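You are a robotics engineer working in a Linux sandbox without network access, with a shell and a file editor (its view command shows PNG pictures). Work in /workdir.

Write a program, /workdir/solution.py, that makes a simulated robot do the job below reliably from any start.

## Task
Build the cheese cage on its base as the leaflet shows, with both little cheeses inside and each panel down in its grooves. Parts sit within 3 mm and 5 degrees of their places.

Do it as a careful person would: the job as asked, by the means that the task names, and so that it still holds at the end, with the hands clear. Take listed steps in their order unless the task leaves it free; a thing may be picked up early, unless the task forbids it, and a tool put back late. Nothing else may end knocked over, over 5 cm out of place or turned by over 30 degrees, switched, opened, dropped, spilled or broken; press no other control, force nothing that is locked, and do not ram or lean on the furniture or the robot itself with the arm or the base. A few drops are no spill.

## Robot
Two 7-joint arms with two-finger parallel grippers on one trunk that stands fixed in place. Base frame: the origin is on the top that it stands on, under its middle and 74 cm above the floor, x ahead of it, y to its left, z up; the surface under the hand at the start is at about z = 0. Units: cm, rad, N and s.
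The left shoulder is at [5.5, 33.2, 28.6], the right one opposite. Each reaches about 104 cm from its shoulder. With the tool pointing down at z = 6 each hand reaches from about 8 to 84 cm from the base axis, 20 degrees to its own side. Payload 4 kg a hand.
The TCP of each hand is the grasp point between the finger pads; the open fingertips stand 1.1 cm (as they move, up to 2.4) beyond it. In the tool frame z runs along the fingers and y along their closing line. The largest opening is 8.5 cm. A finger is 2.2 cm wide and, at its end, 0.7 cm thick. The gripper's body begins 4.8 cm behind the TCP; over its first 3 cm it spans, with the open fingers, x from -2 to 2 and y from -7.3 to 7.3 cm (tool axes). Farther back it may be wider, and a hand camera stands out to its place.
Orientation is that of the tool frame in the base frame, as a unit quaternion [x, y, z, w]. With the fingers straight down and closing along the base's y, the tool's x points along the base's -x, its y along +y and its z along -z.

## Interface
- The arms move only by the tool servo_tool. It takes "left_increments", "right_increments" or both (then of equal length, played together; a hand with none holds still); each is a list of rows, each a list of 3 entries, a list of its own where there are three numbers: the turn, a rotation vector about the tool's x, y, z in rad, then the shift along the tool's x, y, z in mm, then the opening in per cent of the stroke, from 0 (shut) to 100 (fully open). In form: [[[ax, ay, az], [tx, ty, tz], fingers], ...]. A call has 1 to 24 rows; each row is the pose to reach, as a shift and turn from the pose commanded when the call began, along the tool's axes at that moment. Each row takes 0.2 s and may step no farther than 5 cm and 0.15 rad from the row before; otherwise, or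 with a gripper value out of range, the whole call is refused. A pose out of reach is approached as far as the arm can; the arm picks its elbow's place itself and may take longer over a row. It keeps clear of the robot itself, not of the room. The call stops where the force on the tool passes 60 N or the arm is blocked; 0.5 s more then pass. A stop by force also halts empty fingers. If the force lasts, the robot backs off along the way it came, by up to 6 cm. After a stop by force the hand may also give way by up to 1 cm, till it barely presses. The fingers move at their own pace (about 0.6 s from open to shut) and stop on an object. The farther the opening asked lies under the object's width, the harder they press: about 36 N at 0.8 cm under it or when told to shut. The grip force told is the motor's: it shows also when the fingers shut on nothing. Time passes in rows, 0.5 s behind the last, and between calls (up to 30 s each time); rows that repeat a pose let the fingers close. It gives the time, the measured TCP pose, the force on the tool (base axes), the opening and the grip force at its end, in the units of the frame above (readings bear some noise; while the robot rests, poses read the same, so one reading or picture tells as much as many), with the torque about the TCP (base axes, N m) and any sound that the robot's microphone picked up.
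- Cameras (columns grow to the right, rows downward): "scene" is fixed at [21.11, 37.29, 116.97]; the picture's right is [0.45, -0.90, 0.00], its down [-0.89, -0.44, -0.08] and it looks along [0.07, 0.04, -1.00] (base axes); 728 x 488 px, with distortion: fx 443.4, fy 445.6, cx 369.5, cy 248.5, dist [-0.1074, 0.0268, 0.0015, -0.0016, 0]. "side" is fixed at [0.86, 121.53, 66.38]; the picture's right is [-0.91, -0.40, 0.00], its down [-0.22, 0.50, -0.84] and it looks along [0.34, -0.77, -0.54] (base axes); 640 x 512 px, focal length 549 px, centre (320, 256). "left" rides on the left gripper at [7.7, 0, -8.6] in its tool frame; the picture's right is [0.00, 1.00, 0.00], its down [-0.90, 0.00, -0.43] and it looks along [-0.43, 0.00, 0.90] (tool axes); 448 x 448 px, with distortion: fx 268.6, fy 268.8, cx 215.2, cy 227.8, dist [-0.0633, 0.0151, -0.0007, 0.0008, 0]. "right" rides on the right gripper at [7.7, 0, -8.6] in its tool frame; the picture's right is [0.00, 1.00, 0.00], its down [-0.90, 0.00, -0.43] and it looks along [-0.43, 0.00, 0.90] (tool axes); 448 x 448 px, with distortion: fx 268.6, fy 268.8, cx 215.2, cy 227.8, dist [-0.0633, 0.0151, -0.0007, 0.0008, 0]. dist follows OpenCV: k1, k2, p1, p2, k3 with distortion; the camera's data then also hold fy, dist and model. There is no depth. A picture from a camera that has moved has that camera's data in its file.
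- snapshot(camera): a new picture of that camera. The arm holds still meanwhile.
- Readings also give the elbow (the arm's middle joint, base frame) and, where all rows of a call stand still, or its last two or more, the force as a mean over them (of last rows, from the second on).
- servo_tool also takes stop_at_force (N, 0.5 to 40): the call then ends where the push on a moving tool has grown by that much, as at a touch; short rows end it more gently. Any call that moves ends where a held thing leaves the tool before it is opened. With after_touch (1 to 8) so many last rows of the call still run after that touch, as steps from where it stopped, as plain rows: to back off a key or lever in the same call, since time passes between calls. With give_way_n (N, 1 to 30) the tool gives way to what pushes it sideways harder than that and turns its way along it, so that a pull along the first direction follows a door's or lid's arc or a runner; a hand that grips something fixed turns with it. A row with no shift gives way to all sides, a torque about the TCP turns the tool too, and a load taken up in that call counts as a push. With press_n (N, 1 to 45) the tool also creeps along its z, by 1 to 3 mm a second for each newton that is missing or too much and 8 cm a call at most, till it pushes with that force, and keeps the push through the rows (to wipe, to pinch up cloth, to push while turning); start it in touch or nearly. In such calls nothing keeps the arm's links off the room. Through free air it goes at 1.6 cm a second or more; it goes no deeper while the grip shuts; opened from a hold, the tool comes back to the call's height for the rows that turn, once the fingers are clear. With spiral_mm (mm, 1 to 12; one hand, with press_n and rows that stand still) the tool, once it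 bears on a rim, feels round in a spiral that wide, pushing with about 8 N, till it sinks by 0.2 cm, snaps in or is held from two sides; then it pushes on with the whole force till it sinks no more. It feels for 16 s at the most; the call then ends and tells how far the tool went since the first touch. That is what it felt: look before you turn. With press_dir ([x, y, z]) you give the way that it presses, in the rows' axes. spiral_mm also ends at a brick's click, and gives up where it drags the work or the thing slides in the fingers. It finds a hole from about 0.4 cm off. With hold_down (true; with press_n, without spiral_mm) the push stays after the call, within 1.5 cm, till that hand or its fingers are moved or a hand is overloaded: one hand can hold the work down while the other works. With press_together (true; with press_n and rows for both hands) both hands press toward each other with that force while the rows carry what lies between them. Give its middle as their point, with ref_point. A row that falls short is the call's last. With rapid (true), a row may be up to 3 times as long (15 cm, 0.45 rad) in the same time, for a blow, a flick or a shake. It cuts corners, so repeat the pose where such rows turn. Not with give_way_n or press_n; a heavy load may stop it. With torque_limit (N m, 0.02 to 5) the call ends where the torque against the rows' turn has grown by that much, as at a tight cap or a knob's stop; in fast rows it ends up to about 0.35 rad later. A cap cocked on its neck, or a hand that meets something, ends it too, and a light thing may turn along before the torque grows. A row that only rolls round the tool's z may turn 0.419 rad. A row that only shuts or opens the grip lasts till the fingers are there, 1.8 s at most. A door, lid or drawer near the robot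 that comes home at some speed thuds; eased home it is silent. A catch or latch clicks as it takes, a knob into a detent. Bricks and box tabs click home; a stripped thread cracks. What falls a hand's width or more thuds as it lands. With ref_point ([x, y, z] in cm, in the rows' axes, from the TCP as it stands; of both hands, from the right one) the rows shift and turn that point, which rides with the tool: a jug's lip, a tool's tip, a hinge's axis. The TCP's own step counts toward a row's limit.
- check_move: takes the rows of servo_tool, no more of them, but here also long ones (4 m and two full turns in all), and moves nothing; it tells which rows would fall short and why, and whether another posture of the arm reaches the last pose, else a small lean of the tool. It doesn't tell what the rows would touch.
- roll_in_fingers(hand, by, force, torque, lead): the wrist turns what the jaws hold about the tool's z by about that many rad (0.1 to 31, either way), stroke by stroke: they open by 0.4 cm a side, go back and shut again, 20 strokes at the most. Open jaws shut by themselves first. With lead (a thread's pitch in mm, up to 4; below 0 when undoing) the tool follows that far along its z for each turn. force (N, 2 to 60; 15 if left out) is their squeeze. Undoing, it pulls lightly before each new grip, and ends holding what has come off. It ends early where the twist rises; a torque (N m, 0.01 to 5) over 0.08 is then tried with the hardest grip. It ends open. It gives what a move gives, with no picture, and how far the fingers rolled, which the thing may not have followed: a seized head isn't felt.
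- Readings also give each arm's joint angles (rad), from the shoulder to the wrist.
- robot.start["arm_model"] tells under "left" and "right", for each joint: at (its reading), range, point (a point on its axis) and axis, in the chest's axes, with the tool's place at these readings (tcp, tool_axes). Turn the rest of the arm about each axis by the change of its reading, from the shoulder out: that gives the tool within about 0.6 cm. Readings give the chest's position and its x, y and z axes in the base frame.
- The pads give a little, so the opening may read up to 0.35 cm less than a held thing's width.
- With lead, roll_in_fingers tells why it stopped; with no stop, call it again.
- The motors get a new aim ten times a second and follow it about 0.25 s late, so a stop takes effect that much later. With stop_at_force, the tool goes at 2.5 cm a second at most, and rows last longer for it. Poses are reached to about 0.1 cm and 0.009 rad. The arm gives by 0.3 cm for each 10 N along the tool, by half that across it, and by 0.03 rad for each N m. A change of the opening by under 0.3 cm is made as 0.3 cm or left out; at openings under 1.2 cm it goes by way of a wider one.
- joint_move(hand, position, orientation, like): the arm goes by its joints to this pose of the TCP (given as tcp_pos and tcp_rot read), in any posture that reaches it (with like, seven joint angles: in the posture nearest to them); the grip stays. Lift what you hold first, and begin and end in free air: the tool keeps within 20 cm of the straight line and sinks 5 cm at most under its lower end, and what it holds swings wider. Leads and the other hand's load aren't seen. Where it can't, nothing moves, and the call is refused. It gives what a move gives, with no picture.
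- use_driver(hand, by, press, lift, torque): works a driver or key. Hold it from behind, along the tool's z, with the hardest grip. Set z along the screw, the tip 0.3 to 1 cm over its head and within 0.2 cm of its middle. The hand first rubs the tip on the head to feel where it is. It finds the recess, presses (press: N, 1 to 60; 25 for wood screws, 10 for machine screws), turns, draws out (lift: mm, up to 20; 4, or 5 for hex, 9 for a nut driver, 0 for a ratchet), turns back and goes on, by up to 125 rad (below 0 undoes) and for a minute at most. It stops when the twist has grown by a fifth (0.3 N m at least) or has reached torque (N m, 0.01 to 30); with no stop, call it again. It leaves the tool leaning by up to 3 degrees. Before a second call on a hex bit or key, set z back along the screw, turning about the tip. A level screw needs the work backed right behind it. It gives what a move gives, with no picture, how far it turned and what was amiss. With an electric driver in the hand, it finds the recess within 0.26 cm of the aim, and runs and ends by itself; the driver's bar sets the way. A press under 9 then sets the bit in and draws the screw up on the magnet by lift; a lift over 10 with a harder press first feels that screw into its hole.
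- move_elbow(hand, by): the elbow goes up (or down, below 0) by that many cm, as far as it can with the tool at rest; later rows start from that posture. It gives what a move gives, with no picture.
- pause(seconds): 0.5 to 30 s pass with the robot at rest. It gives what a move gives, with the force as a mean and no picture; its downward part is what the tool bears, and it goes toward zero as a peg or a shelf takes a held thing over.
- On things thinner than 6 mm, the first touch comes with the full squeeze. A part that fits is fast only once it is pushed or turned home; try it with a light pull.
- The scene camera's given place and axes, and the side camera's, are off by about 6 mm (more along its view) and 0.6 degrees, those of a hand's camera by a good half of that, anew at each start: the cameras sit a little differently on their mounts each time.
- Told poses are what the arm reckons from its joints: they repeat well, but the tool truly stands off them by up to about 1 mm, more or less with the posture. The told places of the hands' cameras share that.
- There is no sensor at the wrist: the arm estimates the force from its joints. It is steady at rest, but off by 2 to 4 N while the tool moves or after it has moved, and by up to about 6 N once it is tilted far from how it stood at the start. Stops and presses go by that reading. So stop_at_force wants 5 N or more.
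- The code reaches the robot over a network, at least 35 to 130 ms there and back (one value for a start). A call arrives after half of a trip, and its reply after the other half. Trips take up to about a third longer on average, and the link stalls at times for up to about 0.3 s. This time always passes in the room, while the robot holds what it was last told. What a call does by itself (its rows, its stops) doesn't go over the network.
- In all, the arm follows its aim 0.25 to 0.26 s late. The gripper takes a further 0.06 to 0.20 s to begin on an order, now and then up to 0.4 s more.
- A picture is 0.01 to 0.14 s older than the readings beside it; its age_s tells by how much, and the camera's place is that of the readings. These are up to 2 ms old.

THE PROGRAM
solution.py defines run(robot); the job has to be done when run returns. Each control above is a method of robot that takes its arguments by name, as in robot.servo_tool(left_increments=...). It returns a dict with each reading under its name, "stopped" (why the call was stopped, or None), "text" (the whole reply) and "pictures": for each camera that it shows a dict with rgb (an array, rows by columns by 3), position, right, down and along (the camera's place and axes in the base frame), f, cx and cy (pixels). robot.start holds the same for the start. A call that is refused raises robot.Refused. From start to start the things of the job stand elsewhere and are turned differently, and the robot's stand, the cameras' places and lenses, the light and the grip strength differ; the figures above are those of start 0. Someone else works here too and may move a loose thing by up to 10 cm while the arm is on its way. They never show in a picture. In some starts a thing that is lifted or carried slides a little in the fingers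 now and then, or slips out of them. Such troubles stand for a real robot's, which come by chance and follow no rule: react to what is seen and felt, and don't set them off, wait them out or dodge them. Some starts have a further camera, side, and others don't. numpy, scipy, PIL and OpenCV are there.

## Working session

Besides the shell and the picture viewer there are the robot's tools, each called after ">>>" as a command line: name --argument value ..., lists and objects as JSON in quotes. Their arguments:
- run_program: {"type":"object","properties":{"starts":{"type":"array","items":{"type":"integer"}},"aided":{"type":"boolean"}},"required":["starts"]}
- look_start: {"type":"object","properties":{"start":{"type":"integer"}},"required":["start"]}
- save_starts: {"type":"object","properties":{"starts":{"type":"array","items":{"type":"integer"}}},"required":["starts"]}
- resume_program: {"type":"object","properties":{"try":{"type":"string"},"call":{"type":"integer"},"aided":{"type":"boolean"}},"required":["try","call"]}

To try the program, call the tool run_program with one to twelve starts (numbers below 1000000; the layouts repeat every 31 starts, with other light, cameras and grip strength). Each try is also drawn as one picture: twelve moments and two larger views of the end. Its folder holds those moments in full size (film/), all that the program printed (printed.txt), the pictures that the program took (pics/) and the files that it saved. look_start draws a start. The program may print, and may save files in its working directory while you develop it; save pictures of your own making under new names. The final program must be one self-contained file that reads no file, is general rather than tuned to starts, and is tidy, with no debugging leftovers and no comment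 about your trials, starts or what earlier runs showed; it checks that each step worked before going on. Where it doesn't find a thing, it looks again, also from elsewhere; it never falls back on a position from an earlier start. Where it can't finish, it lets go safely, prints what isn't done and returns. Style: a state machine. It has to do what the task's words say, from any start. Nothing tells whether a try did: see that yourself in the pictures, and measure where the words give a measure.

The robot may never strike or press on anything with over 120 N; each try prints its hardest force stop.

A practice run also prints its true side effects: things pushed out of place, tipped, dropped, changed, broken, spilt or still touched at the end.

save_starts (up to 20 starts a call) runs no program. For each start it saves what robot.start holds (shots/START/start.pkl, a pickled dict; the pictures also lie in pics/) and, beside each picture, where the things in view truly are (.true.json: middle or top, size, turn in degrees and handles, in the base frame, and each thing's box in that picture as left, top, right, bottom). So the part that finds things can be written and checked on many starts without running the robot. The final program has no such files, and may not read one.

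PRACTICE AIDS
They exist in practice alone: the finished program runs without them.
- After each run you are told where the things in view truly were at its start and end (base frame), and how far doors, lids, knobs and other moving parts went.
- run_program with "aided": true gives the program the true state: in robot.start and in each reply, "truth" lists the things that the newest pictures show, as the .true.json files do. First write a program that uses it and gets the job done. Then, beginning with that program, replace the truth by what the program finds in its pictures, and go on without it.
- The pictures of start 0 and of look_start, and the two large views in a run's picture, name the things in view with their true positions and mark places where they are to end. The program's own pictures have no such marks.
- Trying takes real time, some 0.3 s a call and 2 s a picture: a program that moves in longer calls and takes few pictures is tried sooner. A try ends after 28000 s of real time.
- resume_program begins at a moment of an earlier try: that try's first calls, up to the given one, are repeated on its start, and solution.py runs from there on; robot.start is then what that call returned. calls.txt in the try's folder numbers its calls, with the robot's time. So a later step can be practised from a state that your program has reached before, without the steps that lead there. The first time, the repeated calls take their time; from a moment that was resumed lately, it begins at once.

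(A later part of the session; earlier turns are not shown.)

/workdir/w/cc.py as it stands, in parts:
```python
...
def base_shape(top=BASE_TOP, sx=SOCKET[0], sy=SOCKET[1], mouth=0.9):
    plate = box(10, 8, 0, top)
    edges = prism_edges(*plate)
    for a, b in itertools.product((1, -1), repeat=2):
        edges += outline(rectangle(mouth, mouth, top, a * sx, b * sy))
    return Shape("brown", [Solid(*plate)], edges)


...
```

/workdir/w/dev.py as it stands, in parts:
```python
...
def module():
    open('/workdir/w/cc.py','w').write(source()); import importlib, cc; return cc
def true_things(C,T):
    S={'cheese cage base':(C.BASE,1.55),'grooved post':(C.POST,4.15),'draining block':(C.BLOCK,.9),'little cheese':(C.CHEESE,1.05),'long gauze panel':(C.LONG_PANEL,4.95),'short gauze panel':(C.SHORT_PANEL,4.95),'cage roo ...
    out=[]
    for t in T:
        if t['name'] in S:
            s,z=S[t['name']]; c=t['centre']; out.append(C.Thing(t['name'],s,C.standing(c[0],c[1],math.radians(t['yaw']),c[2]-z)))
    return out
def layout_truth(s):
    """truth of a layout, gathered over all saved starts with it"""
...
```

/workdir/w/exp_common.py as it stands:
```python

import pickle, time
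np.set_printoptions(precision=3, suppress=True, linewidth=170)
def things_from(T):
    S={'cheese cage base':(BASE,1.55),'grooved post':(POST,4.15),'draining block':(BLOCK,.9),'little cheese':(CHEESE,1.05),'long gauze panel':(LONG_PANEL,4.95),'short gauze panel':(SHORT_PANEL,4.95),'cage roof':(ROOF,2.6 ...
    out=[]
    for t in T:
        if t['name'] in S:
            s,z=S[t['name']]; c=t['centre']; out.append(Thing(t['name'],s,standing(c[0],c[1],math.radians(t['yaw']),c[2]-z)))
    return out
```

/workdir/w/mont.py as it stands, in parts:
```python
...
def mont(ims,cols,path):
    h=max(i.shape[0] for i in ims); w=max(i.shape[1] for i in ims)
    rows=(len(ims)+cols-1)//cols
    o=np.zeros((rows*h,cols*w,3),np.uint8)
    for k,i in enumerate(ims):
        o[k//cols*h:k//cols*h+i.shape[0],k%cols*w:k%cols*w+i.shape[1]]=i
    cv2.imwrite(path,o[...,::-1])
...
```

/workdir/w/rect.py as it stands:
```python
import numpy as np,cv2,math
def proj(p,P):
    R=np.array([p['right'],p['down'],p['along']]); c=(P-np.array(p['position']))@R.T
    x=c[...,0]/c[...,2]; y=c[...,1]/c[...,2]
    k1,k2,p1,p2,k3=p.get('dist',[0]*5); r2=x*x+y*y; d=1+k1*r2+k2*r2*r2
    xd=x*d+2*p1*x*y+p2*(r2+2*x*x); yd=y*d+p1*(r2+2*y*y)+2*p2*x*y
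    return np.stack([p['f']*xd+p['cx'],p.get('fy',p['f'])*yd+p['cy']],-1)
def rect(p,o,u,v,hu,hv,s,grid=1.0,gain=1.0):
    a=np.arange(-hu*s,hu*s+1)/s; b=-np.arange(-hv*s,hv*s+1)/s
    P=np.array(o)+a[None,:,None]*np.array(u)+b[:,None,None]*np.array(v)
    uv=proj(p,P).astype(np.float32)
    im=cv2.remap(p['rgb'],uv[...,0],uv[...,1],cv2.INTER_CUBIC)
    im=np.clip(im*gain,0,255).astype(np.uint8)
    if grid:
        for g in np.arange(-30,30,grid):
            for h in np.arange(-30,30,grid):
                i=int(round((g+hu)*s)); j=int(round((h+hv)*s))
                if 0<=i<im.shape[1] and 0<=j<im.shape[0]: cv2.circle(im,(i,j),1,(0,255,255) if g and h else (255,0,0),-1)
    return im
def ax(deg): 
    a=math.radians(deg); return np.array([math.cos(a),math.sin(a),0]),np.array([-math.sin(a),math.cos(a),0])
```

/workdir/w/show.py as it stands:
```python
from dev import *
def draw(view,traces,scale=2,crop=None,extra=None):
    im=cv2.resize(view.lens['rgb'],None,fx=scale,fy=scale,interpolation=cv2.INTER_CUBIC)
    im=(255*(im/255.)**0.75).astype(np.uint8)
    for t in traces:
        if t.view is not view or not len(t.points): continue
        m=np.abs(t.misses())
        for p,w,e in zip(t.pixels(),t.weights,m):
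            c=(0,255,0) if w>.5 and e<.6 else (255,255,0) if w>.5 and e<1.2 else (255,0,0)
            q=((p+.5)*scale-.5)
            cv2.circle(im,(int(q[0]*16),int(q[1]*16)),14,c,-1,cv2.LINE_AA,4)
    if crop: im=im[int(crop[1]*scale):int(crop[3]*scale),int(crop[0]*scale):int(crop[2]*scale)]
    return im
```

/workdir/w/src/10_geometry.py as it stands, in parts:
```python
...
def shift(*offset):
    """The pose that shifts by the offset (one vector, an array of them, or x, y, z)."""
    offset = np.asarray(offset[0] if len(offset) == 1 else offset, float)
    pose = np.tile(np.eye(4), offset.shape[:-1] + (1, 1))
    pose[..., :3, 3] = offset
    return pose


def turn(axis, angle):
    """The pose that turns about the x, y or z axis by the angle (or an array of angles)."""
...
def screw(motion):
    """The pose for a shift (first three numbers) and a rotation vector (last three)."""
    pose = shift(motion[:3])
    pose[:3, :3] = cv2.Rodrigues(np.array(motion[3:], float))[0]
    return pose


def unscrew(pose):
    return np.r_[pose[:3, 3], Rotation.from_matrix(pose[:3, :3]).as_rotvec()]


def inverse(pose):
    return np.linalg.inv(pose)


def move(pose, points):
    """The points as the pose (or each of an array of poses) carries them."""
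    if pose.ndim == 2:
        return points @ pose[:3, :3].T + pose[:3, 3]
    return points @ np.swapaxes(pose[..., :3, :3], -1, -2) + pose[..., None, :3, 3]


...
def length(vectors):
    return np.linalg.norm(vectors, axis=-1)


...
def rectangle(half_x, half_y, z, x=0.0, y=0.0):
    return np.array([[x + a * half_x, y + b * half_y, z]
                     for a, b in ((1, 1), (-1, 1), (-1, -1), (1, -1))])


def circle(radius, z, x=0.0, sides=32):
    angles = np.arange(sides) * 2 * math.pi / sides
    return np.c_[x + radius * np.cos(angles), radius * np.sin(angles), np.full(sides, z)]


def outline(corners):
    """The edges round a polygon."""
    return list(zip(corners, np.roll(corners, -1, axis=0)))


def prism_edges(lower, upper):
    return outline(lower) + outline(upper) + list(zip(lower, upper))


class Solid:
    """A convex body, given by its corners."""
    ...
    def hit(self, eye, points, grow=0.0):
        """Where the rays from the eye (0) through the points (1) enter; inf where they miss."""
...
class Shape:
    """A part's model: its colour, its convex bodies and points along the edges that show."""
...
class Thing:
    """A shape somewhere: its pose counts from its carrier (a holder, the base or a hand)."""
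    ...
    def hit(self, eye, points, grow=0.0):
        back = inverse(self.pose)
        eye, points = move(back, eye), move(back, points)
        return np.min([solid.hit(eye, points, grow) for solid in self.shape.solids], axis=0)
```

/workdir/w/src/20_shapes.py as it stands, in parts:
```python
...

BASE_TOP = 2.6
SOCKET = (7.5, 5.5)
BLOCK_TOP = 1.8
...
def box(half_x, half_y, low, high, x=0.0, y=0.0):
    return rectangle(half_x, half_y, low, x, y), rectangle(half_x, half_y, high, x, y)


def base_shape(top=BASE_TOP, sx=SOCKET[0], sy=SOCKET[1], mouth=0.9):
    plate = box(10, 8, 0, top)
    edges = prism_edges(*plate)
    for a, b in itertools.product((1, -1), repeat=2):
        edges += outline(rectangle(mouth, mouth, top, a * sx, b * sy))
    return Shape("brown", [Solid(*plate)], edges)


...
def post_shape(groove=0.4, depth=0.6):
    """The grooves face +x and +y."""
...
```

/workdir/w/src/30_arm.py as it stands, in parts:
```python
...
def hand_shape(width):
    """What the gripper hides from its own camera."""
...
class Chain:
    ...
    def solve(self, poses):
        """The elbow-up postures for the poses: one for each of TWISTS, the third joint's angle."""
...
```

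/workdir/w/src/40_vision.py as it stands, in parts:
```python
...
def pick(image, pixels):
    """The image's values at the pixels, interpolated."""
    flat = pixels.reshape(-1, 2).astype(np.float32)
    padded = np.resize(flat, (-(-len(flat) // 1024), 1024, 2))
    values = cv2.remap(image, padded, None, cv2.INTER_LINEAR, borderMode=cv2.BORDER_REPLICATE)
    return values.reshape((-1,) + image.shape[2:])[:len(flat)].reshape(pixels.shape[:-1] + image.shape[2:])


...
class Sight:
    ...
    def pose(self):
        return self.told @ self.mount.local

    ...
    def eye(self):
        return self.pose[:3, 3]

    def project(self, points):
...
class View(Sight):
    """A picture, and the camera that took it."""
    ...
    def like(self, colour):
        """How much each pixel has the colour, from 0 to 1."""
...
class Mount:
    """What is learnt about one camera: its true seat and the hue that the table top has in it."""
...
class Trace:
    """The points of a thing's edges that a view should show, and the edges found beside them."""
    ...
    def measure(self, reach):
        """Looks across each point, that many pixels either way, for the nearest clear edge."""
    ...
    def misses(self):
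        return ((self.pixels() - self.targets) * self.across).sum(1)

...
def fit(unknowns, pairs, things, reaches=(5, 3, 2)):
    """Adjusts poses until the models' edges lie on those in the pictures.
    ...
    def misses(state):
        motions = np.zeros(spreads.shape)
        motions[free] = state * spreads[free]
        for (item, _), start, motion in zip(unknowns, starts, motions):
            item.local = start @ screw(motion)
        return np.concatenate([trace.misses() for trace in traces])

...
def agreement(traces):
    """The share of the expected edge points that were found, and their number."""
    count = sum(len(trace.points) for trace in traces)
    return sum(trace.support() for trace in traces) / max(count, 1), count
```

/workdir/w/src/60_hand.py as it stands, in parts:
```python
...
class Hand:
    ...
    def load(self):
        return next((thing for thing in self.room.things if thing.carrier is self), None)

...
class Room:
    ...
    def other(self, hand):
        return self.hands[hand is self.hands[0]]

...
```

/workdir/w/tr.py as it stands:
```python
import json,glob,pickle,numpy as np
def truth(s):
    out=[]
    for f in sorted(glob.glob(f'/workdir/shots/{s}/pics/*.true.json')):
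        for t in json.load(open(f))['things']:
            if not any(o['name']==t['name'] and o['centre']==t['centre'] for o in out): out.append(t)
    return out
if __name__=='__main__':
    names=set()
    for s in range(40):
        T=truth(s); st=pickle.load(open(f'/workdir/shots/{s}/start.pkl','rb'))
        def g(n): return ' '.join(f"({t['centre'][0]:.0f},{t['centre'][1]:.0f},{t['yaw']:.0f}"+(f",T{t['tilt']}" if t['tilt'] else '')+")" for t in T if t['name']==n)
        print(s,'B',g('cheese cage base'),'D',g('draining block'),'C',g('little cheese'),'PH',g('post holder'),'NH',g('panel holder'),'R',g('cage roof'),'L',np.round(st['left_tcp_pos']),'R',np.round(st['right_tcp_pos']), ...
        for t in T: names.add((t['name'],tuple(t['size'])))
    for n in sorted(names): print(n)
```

```bash
cd /workdir/w
cat >> src/40_vision.py <<'E'

def search(view, group, things, reach=1.5, swing=0.08):
    """Shifts and turns the first of the group, which carries the rest, to where the picture shows it."""
    leader = group[0]
    pixel = length(leader.middle - view.eye) / view.lens["f"]
    probes, signs, colours = [], [], []
    for thing in group:
        trace = Trace(view, thing, things, spacing=7)
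        points = move(thing.pose, trace.points)
        aside = np.c_[trace.across, np.zeros(len(points))] @ view.pose[:3, :3].T * 2 * pixel
        pairs = np.stack([points + aside, points - aside], 1)
        same = [other for other in things + [thing] if other.shape.colour == thing.shape.colour]
        covered = np.any([np.isfinite(other.hit(view.eye, pairs)) for other in same], axis=0)
        probes.append(pairs)
        signs.append(covered[:, 0] * 1.0 - covered[:, 1])
        colours += [thing.shape.colour] * len(points)
    probes, signs, colours = np.vstack(probes), np.concatenate(signs), np.array(colours)
    if len(probes) < 8:
        return
    steps = np.linspace(-reach, reach, 1 + 2 * math.ceil(reach / (2.5 * pixel)))
    offsets = np.array([(x, y, 0) for x in steps for y in steps if math.hypot(x, y) < 1.1 * reach])
    best = -np.inf, None
    for angle in np.linspace(-swing, swing, 1 + 2 * math.ceil(swing * leader.shape.radius / (3 * pixel))):
        spin = shift(leader.middle) @ turn(Z, angle) @ shift(-leader.middle)
        pixels = view.project(move(spin, probes) + offsets[:, None, None])
        seen = pick(view.image, pixels)
        step = length(seen[:, :, 0] - seen[:, :, 1]) / (8 + 0.12 * seen.mean((2, 3)))
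        score = (0.6 * step ** 2 / (1 + step ** 2)).sum(1)
        for colour in set(colours):
            likeness = pick(view.like(colour), pixels[:, colours == colour])
            score += (likeness[..., 0] - likeness[..., 1]) @ signs[colours == colour]
        if score.max() > best[0]:
            best = score.max(), shift(offsets[score.argmax()]) @ spin
    leader.local = leader.local @ inverse(leader.pose) @ best[1] @ leader.pose

E
cat > t2.py <<'E'
from show import *
import time
C=module()
PL=(.3,.3,0,0,0,.03); MS=(.5,.5,.7,.008,.008,.008)
def data(run):
    o=pickle.load(open(f'../runs/{run}/out.pkl','rb')); M={'left':C.Mount(),'right':C.Mount()}
    V=[(n,C.View(p,M[h],[C.Thing('g',C.hand_shape(round(w,1)),T)]),h) for h,n,p,T,w,q in o]
    return M,V
def calib(M,V,things):
    base=[t for t in things if t.name=='cheese cage base'][0]; B=base.local
    for h in M:
        vs=[v for n,v,hh in V if n==base.name and hh==h]
        tr=C.fit([(M[h],MS)],[(v,base) for v in vs],things,(16,12,8))
    vs=[v for n,v,hh in V if n==base.name]
    tr=C.fit([(M['left'],MS),(M['right'],MS),(base,PL)],[(v,base) for v in vs],things,(6,4,3,2,2))
    return base,tr
def rms(tr):
    m=np.concatenate([t.misses() for t in tr]); w=np.concatenate([t.weights*~t.crowded for t in tr]); return (w*np.minimum(np.abs(m),1.5)).sum()/w.sum()
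if __name__=='__main__':
  for run in ('008_start2','008_start33'):
    M,V=data(run); things=true_things(C,layout_truth(2))
    base,tr=calib(M,V,things)
    print(run,C.unscrew(base.local),[C.unscrew(m.local) for m in M.values()],C.agreement(tr),rms(tr))
    vs=[v for n,v,hh in V if n==base.name]
    for name,vals in (('top',(2.4,2.5,2.6,2.7)),('sx',(7.4,7.45,7.5,7.55)),('sy',(5.4,5.45,5.5,5.55)),('mouth',(.82,.86,.9,.94,.98))):
        res=[]
        for x in vals:
            base.shape=C.base_shape(**{name:x})
            tr=C.fit([(M['left'],MS),(M['right'],MS),(base,PL)],[(v,base) for v in vs],things,(3,2)); res.append(round(rms(tr),3))
        print(name,vals,res)
    base.shape=C.BASE
    tr=C.fit([(M['left'],MS),(M['right'],MS),(base,PL)],[(v,base) for v in vs],things,(3,2))
    B=base.local
    for v in vs:
        base.local=B; t=C.fit([(base,PL)],[(v,base)],things,(3,2)); print('  ',C.unscrew(C.inverse(B)@base.local)[[0,1,5]]*[10,10,57.3],round(rms(t),2),end='')
    base.local=B; print()
  mont([draw(v,tr,1.7,(0,0,448,360)) for v in vs[::4]],2,'a.png')
E
time python3 t2.py
```

```text
008_start2 [44.228 -4.942  0.05  -0.    -0.    -1.779] [array([-0.258, -0.226, -0.289,  0.005,  0.002,  0.   ]), array([-0.115,  0.258, -0.956,  0.002, -0.005, -0.003])] (0.8861746257736348, 4514) 0.5430043829425014
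top (2.4, 2.5, 2.6, 2.7) [np.float64(0.544), np.float64(0.534), np.float64(0.545), np.float64(0.555)]
sx (7.4, 7.45, 7.5, 7.55) [np.float64(0.547), np.float64(0.542), np.float64(0.542), np.float64(0.544)]
sy (5.4, 5.45, 5.5, 5.55) [np.float64(0.512), np.float64(0.513), np.float64(0.541), np.float64(0.557)]
mouth (0.82, 0.86, 0.9, 0.94, 0.98) [np.float64(0.545), np.float64(0.543), np.float64(0.542), np.float64(0.521), np.float64(0.503)]
   [-0.603 -0.24  -0.055] 0.37   [-0.634  0.025  0.068] 0.28   [-0.118 -0.015  0.017] 0.34   [-0.554  0.158  0.035] 0.27   [-0.233 -0.247  0.034] 0.32   [-0.007 -0.049 -0.008] 0.26   [-0.11  -0.004  0.   ] 0.28   [-0.307  0.187  0.053] 0.28   [ 1.358 -0.13  -0.008] 0.26   [0.825 0.241 0.011] 0.25   [0.902 0.064 0.013] 0.32   [1.156 0.321 0.064] 0.33   [ 1.006 -0.414  0.045] 0.3   [1.201 0.156 0.03 ] 0.29   [ 0.608  0.088 -0.019] 0.37   [1.465 0.667 0.01 ] 0.31
008_start33 [44.3  -4.91  0.05 -0.   -0.   -1.78] [array([ 0.169,  0.24 , -0.053, -0.002, -0.005,  0.001]), array([-0.201, -0.139,  0.276, -0.002, -0.002,  0.005])] (0.9003699331073654, 4634) 0.41941934809204884
top (2.4, 2.5, 2.6, 2.7) [np.float64(0.453), np.float64(0.426), np.float64(0.42), np.float64(0.456)]
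sx (7.4, 7.45, 7.5, 7.55) [np.float64(0.39), np.float64(0.393), np.float64(0.418), np.float64(0.429)]
sy (5.4, 5.45, 5.5, 5.55) [np.float64(0.402), np.float64(0.394), np.float64(0.418), np.float64(0.436)]
mouth (0.82, 0.86, 0.9, 0.94, 0.98) [np.float64(0.401), np.float64(0.419), np.float64(0.42), np.float64(0.398), np.float64(0.388)]
   [-0.021  0.183 -0.077] 0.49   [ 0.474 -0.095  0.021] 0.34   [ 0.604 -0.028 -0.02 ] 0.34   [ 0.329 -0.13  -0.029] 0.3   [0.186 0.033 0.023] 0.34   [0.348 0.19  0.   ] 0.29   [0.16  0.107 0.007] 0.33   [0.181 0.203 0.021] 0.39   [-0.246 -0.127  0.005] 0.4   [-0.27  -0.092  0.011] 0.29   [-0.017  0.18  -0.01 ] 0.31   [-0.149 -0.116  0.031] 0.28   [-0.308 -0.285 -0.   ] 0.36   [-0.453 -0.046 -0.009] 0.3   [-0.006  0.155 -0.02 ] 0.32   [-0.52  -0.171  0.022] 0.27
real	0m18.358s
user	0m17.762s
sys	0m0.629s
```

```bash
cd /workdir/w
sed -i 's/c\[2\]-z)))/(c[2]-z if c[2]-z>.3 else 0))))/' dev.py exp_common.py
cat > t3.py <<'E'
from t2 import *
for run in ('008_start2','008_start33'):
    M,V=data(run); things=true_things(C,layout_truth(2))
    base,tr=calib(M,V,things)
    for h in M:
        vs=[v for n,v,hh in V if n==base.name and hh==h]
        x=np.array([2.55,7.42,5.42,.96])
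        for it in range(3):
            base.shape=C.base_shape(*x)
            tr=C.fit([(M[h],MS),(base,PL)],[(v,base) for v in vs],things,(3,2))
            # linear solve for shape + mount + pose
            idx=[[np.argmin(C.length(base.shape.points-p)) for p in t.points] for t in tr]
            def miss(): return np.concatenate([t.misses() for t in tr])
            m0=miss(); J=[]; keep=[t.points for t in tr]
            for k in range(4):
                y=x.copy(); y[k]+=1e-4; s=C.base_shape(*y)
                for t,i in zip(tr,idx): t.points=s.points[i]
                J.append((miss()-m0)/1e-4)
            for t,p in zip(tr,keep): t.points=p
            for it_,ks in ((M[h],range(6)),(base,(0,1,5))):
                L=it_.local
                for k in ks: it_.local=L@C.screw(np.eye(6)[k]*1e-4); J.append((miss()-m0)/1e-4)
                it_.local=L
            J=np.array(J).T; w=np.concatenate([t.weights*~t.crowded for t in tr])/(1+(m0/.6)**2)
            x=x-np.linalg.solve((J.T*w)@J,(J.T*w)@m0)[:4]
        print(run,h,x,rms(tr))
E
python3 t3.py
cat > t4.py <<'E'
from t2 import *
from rect import rect,ax
def corrected(v):
    T=v.pose; p=dict(v.lens); p.update(position=T[:3,3],right=T[:3,0],down=T[:3,1],along=T[:3,2],cx=p['cx']-.5,cy=p['cy']-.5); return p
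def setup(run):
    M,V=data(run); things=true_things(C,layout_truth(2))
    base,tr=calib(M,V,things)
    for h in M:
        vs=[v for n,v,hh in V if n==base.name and hh==h]
        C.fit([(M[h],MS),(base,PL)],[(v,base) for v in vs],things,(3,2))
    return M,V,things
if __name__=='__main__':
    M,V,things=setup('008_start2'); ims=[]
    for t in things:
        key={'post holder':'grooved post','panel holder':'long gauze panel','short gauze panel':'long gauze panel'}.get(t.name,t.name)
        vs=[v for n,v,h in V if n==key]
        if not vs: continue
        B=t.local; tr=C.fit([(t,(.3,.3,.2,.02,.02,.03))],[(v,t) for v in vs],things,(4,3,2)); print(t.name,C.unscrew(C.inverse(B)@t.local),t.middle,C.agreement(tr))
    for key,k,crop in (('grooved post',1,0),('long gauze panel',2,0),('cage roof',0,0),('little cheese',0,(140,120,300,240))):
        v=[v for n,v,h in V if n==key][k]
        tr=[C.Trace(v,t,things) for t in things if t.shape is not C.LEAFLET]
        for t in tr: t.measure(2)
        ims.append(draw(v,tr,4.5 if crop else 2,crop or (40,30,400,330)))
    mont(ims,2,'a.png')
E
sed -i 's/^BASE_TOP = 2.6/BASE_TOP = 2.5/; s/^SOCKET = (7.5, 5.5)/SOCKET = (7.4, 5.4)/; s/mouth=0.9)/mouth=0.97)/' src/20_shapes.py; python3 t4.py
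```

```text
008_start2 left [2.551 7.419 5.429 0.899] 0.24308207939893114
008_start2 right [2.543 7.426 5.436 0.905] 0.28465870385057923
008_start33 left [2.601 7.438 5.451 0.9  ] 0.33637905607705226
008_start33 right [2.521 7.415 5.429 0.895] 0.24314131665573438
cheese cage base [-0.041 -0.01   0.002  0.001  0.003 -0.003] [44.233 -4.999  1.252] (0.8390519645867818, 4701)
grooved post [-0.052 -0.059 -0.198 -0.004 -0.001  0.009] [ 11.133 -12.42    6.402] (0.9383453437873909, 555)
grooved post [-0.    -0.002 -0.171  0.001 -0.004  0.015] [ 16.882 -14.3     6.429] (0.8929016209450089, 476)
grooved post [-0.028 -0.07  -0.175 -0.007 -0.003  0.015] [ 22.547 -16.223   6.425] (0.9033467167555683, 396)
grooved post [-0.026 -0.055 -0.162 -0.006 -0.003  0.012] [ 28.254 -18.117   6.438] (0.9254103328404801, 445)
draining block [-0.033  0.016 -0.195 -0.023 -0.001 -0.001] [17.658 -1.673  0.705] (0.8717426548342733, 507)
little cheese [ 0. -0.  0.  0.  0. -0.] [61.5   8.1   1.05] (0.0, 0)
little cheese [ 0.058 -0.132 -0.104 -0.009  0.001  0.001] [ 76.527 -20.334   0.946] (0.8709317463200267, 205)
long gauze panel [-0.078  0.112 -0.214  0.021  0.003  0.003] [72.895 -5.763  5.385] (0.6818042052419562, 608)
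long gauze panel [-0.085  0.028 -0.139  0.01   0.008 -0.004] [68.527 -6.146  5.461] (0.6717523838344374, 608)
short gauze panel [-0.067  0.148 -0.17   0.017  0.004  0.004] [64.14  -6.554  5.429] (0.766697791584751, 456)
short gauze panel [-0.049  0.195 -0.191  0.023  0.     0.003] [59.725 -6.954  5.408] (0.7794120065789474, 475)
cage roof [ 0.022  0.137 -0.027 -0.     0.001  0.001] [15.821 13.338  2.623] (0.8705361642217322, 1061)
post holder [ 0.017 -0.081 -0.105 -0.01   0.001  0.013] [ 19.694 -15.271   1.095] (0.9774117539568645, 820)
panel holder [-0.066  0.008 -0.12  -0.     0.005  0.004] [66.297 -6.361  0.98 ] (0.9731232587028952, 680)
```

View /workdir/w/a.png

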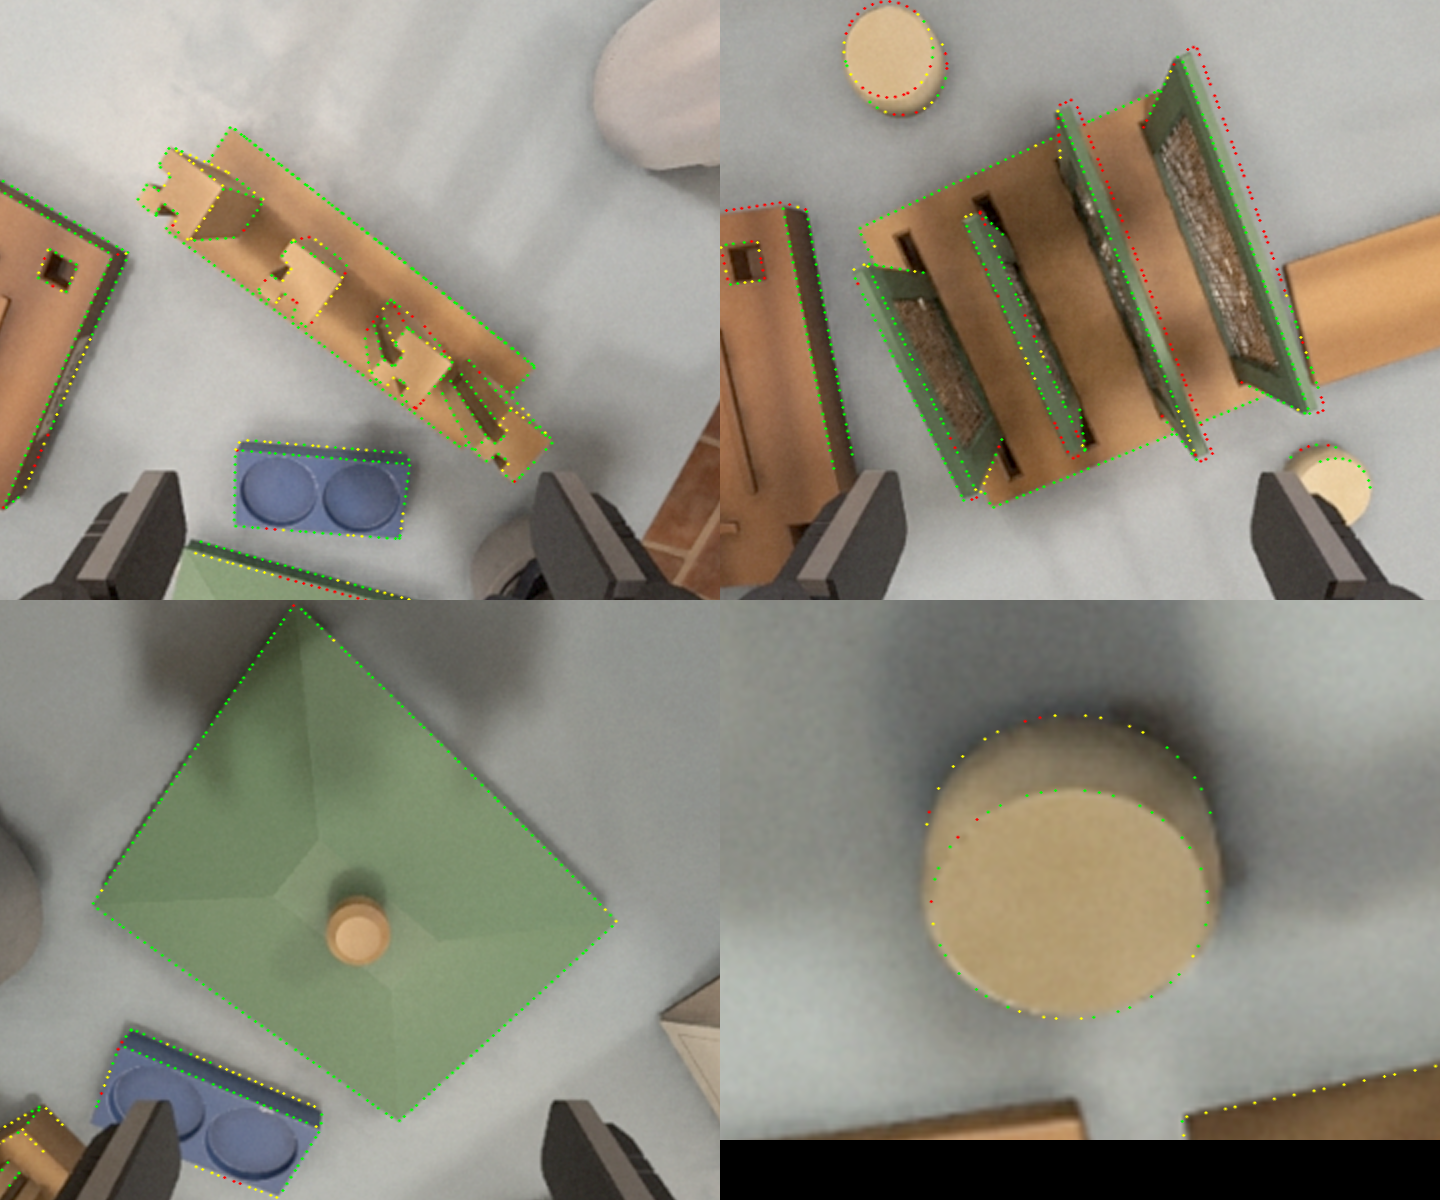

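```bash
cd /workdir/w
sed -i 's/^BASE_TOP = 2.5/BASE_TOP = 2.6/; s/mouth=0.97)/mouth=0.9)/' src/20_shapes.py
cat > t5.py <<'E'
from t4 import *
def shapefit(make,x,ts,vs,things,free=(.3,.3,.2,.02,.02,.03),its=4):
    x=np.array(x,float)
    for it in range(its):
        for t in ts: t.shape=make(t,*x)
        tr=[]
        for t in ts: tr+=C.fit([(t,free)],[(v,t) for v in vs],things,(3,2))
        tr=[t for t in tr if len(t.points)]
        idx=[C.cKDTree(t.thing.shape.points).query(t.points)[1] for t in tr]
        def miss(): return np.concatenate([t.misses() for t in tr])
        m0=miss(); J=[]; keep=[t.points for t in tr]
        for k in range(len(x)):
            y=x.copy(); y[k]+=1e-5
            for t,i in zip(tr,idx): t.points=make(t.thing,*y).points[i]
            J.append((miss()-m0)/1e-5)
        for t,p in zip(tr,keep): t.points=p
        for t in ts:
            L=t.local
            for k in range(6):
                if free[k]: t.local=L@C.screw(np.eye(6)[k]*1e-4); J.append((miss()-m0)/1e-4)
            t.local=L
        J=np.array(J).T; w=np.concatenate([t.weights*np.where(t.crowded,.1,1) for t in tr])/(1+(m0/.8)**2)
        x=x-np.linalg.solve((J.T*w)@J+np.eye(J.shape[1]),(J.T*w)@m0)[:len(x)]
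    print(ts[0].name,x,round(rms(tr),2),[t.pose[2,3].round(2) for t in ts]); return tr
def panel(t,dl,th,dz):
    b=C.box((6.7 if 'long' in t.name else 4.7)+dl,th,0,9.9); return C.Shape('green',[C.Solid(*b)],C.prism_edges(*b),step=.2003)
def block(t,dx,r,fl,hx,hy):
    b=C.box(hx,hy,0,1.8); e=C.prism_edges(*b)
    for s in (1,-1): e+=C.outline(C.circle(r,1.8,s*dx))
    return C.Shape('blue',[C.Solid(*b)],e,step=.2003)
def roof(t,hx,hy,e):
    b=C.box(hx,hy,0,e); return C.Shape('green',[C.Solid(*b,C.rectangle(3.7,1.7,2.9))],C.prism_edges(*b),step=.2003)
def cheese(t,r,rt,z):
    rings=[C.circle(rt,0),C.circle(r,z),C.circle(r,2.1-z),C.circle(rt,2.1)]
    return C.Shape('cream',[C.Solid(*rings)],C.outline(rings[1])+C.outline(rings[3]))
if __name__=='__main__':
  for run in ('008_start2','008_start33'):
    M,V,things=setup(run)
    g=lambda k:[t for t in things if k in t.name]; vs=lambda k:[v for n,v,h in V if k in n]
    for t in things:
        if 'holder' in t.name: C.fit([(t,PL)],[(v,t) for v in vs(t.name[:4])],things)
    shapefit(lambda t,a,b:C.post_shape(a,b),(.41,.61),g('grooved'),vs('post'),things)
    tr=shapefit(panel,(0,.25,0),g('gauze'),vs('panel'),things)
    shapefit(block,(2.9,2.7,1,5.9,2.95),g('block'),vs('block'),things)
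    shapefit(roof,(9.7,7.7,1.5),g('roof'),vs('roof'),things)
    shapefit(cheese,(2.4,2.15,.25),g('little')[1:],vs('little'),things,(.3,.3,.2,0,0,0))
    if run=='008_start2':
        p=g('long')[0]; v=vs('panel'); b=g('block')[0]
        from rect import rect
        ims=[rect(corrected(x),C.move(p.pose,np.array([0,0,9.9])),p.pose[:3,0],p.pose[:3,1],7.5,1.5,90,.5,1.5) for x in v[:3]]
        po=g('grooved')[3]
        ims.append(np.hstack([rect(corrected(x),C.move(po.pose,np.array([0,0,10])),po.pose[:3,0],po.pose[:3,1],1.8,1.5,90,.5,1.3) for x in vs('post')[:4]]))
        mont(ims,1,'a.png')
E
python3 t5.py
```

```text
grooved post [0.378 0.607] 0.38 [np.float64(2.4), np.float64(2.4), np.float64(2.41), np.float64(2.42)]
long gauze panel [0.025 0.199 0.   ] 0.37 [np.float64(0.56), np.float64(0.59), np.float64(0.6), np.float64(0.57)]
draining block [2.841 2.679 1.    5.883 2.891] 0.27 [np.float64(-0.03)]
cage roof [9.705 7.709 0.421] 0.18 [np.float64(1.04)]
little cheese [2.338 2.117 0.285] 0.32 [np.float64(-0.02)]
grooved post [0.381 0.607] 0.36 [np.float64(2.42), np.float64(2.44), np.float64(2.42), np.float64(2.4)]
long gauze panel [0.021 0.195 0.   ] 0.38 [np.float64(0.64), np.float64(0.67), np.float64(0.68), np.float64(0.65)]
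draining block [2.842 2.675 1.    5.878 2.883] 0.34 [np.float64(-0.01)]
cage roof [9.724 7.728 1.356] 0.31 [np.float64(0.15)]
little cheese [2.384 2.152 0.294] 0.54 [np.float64(0.02)]
```

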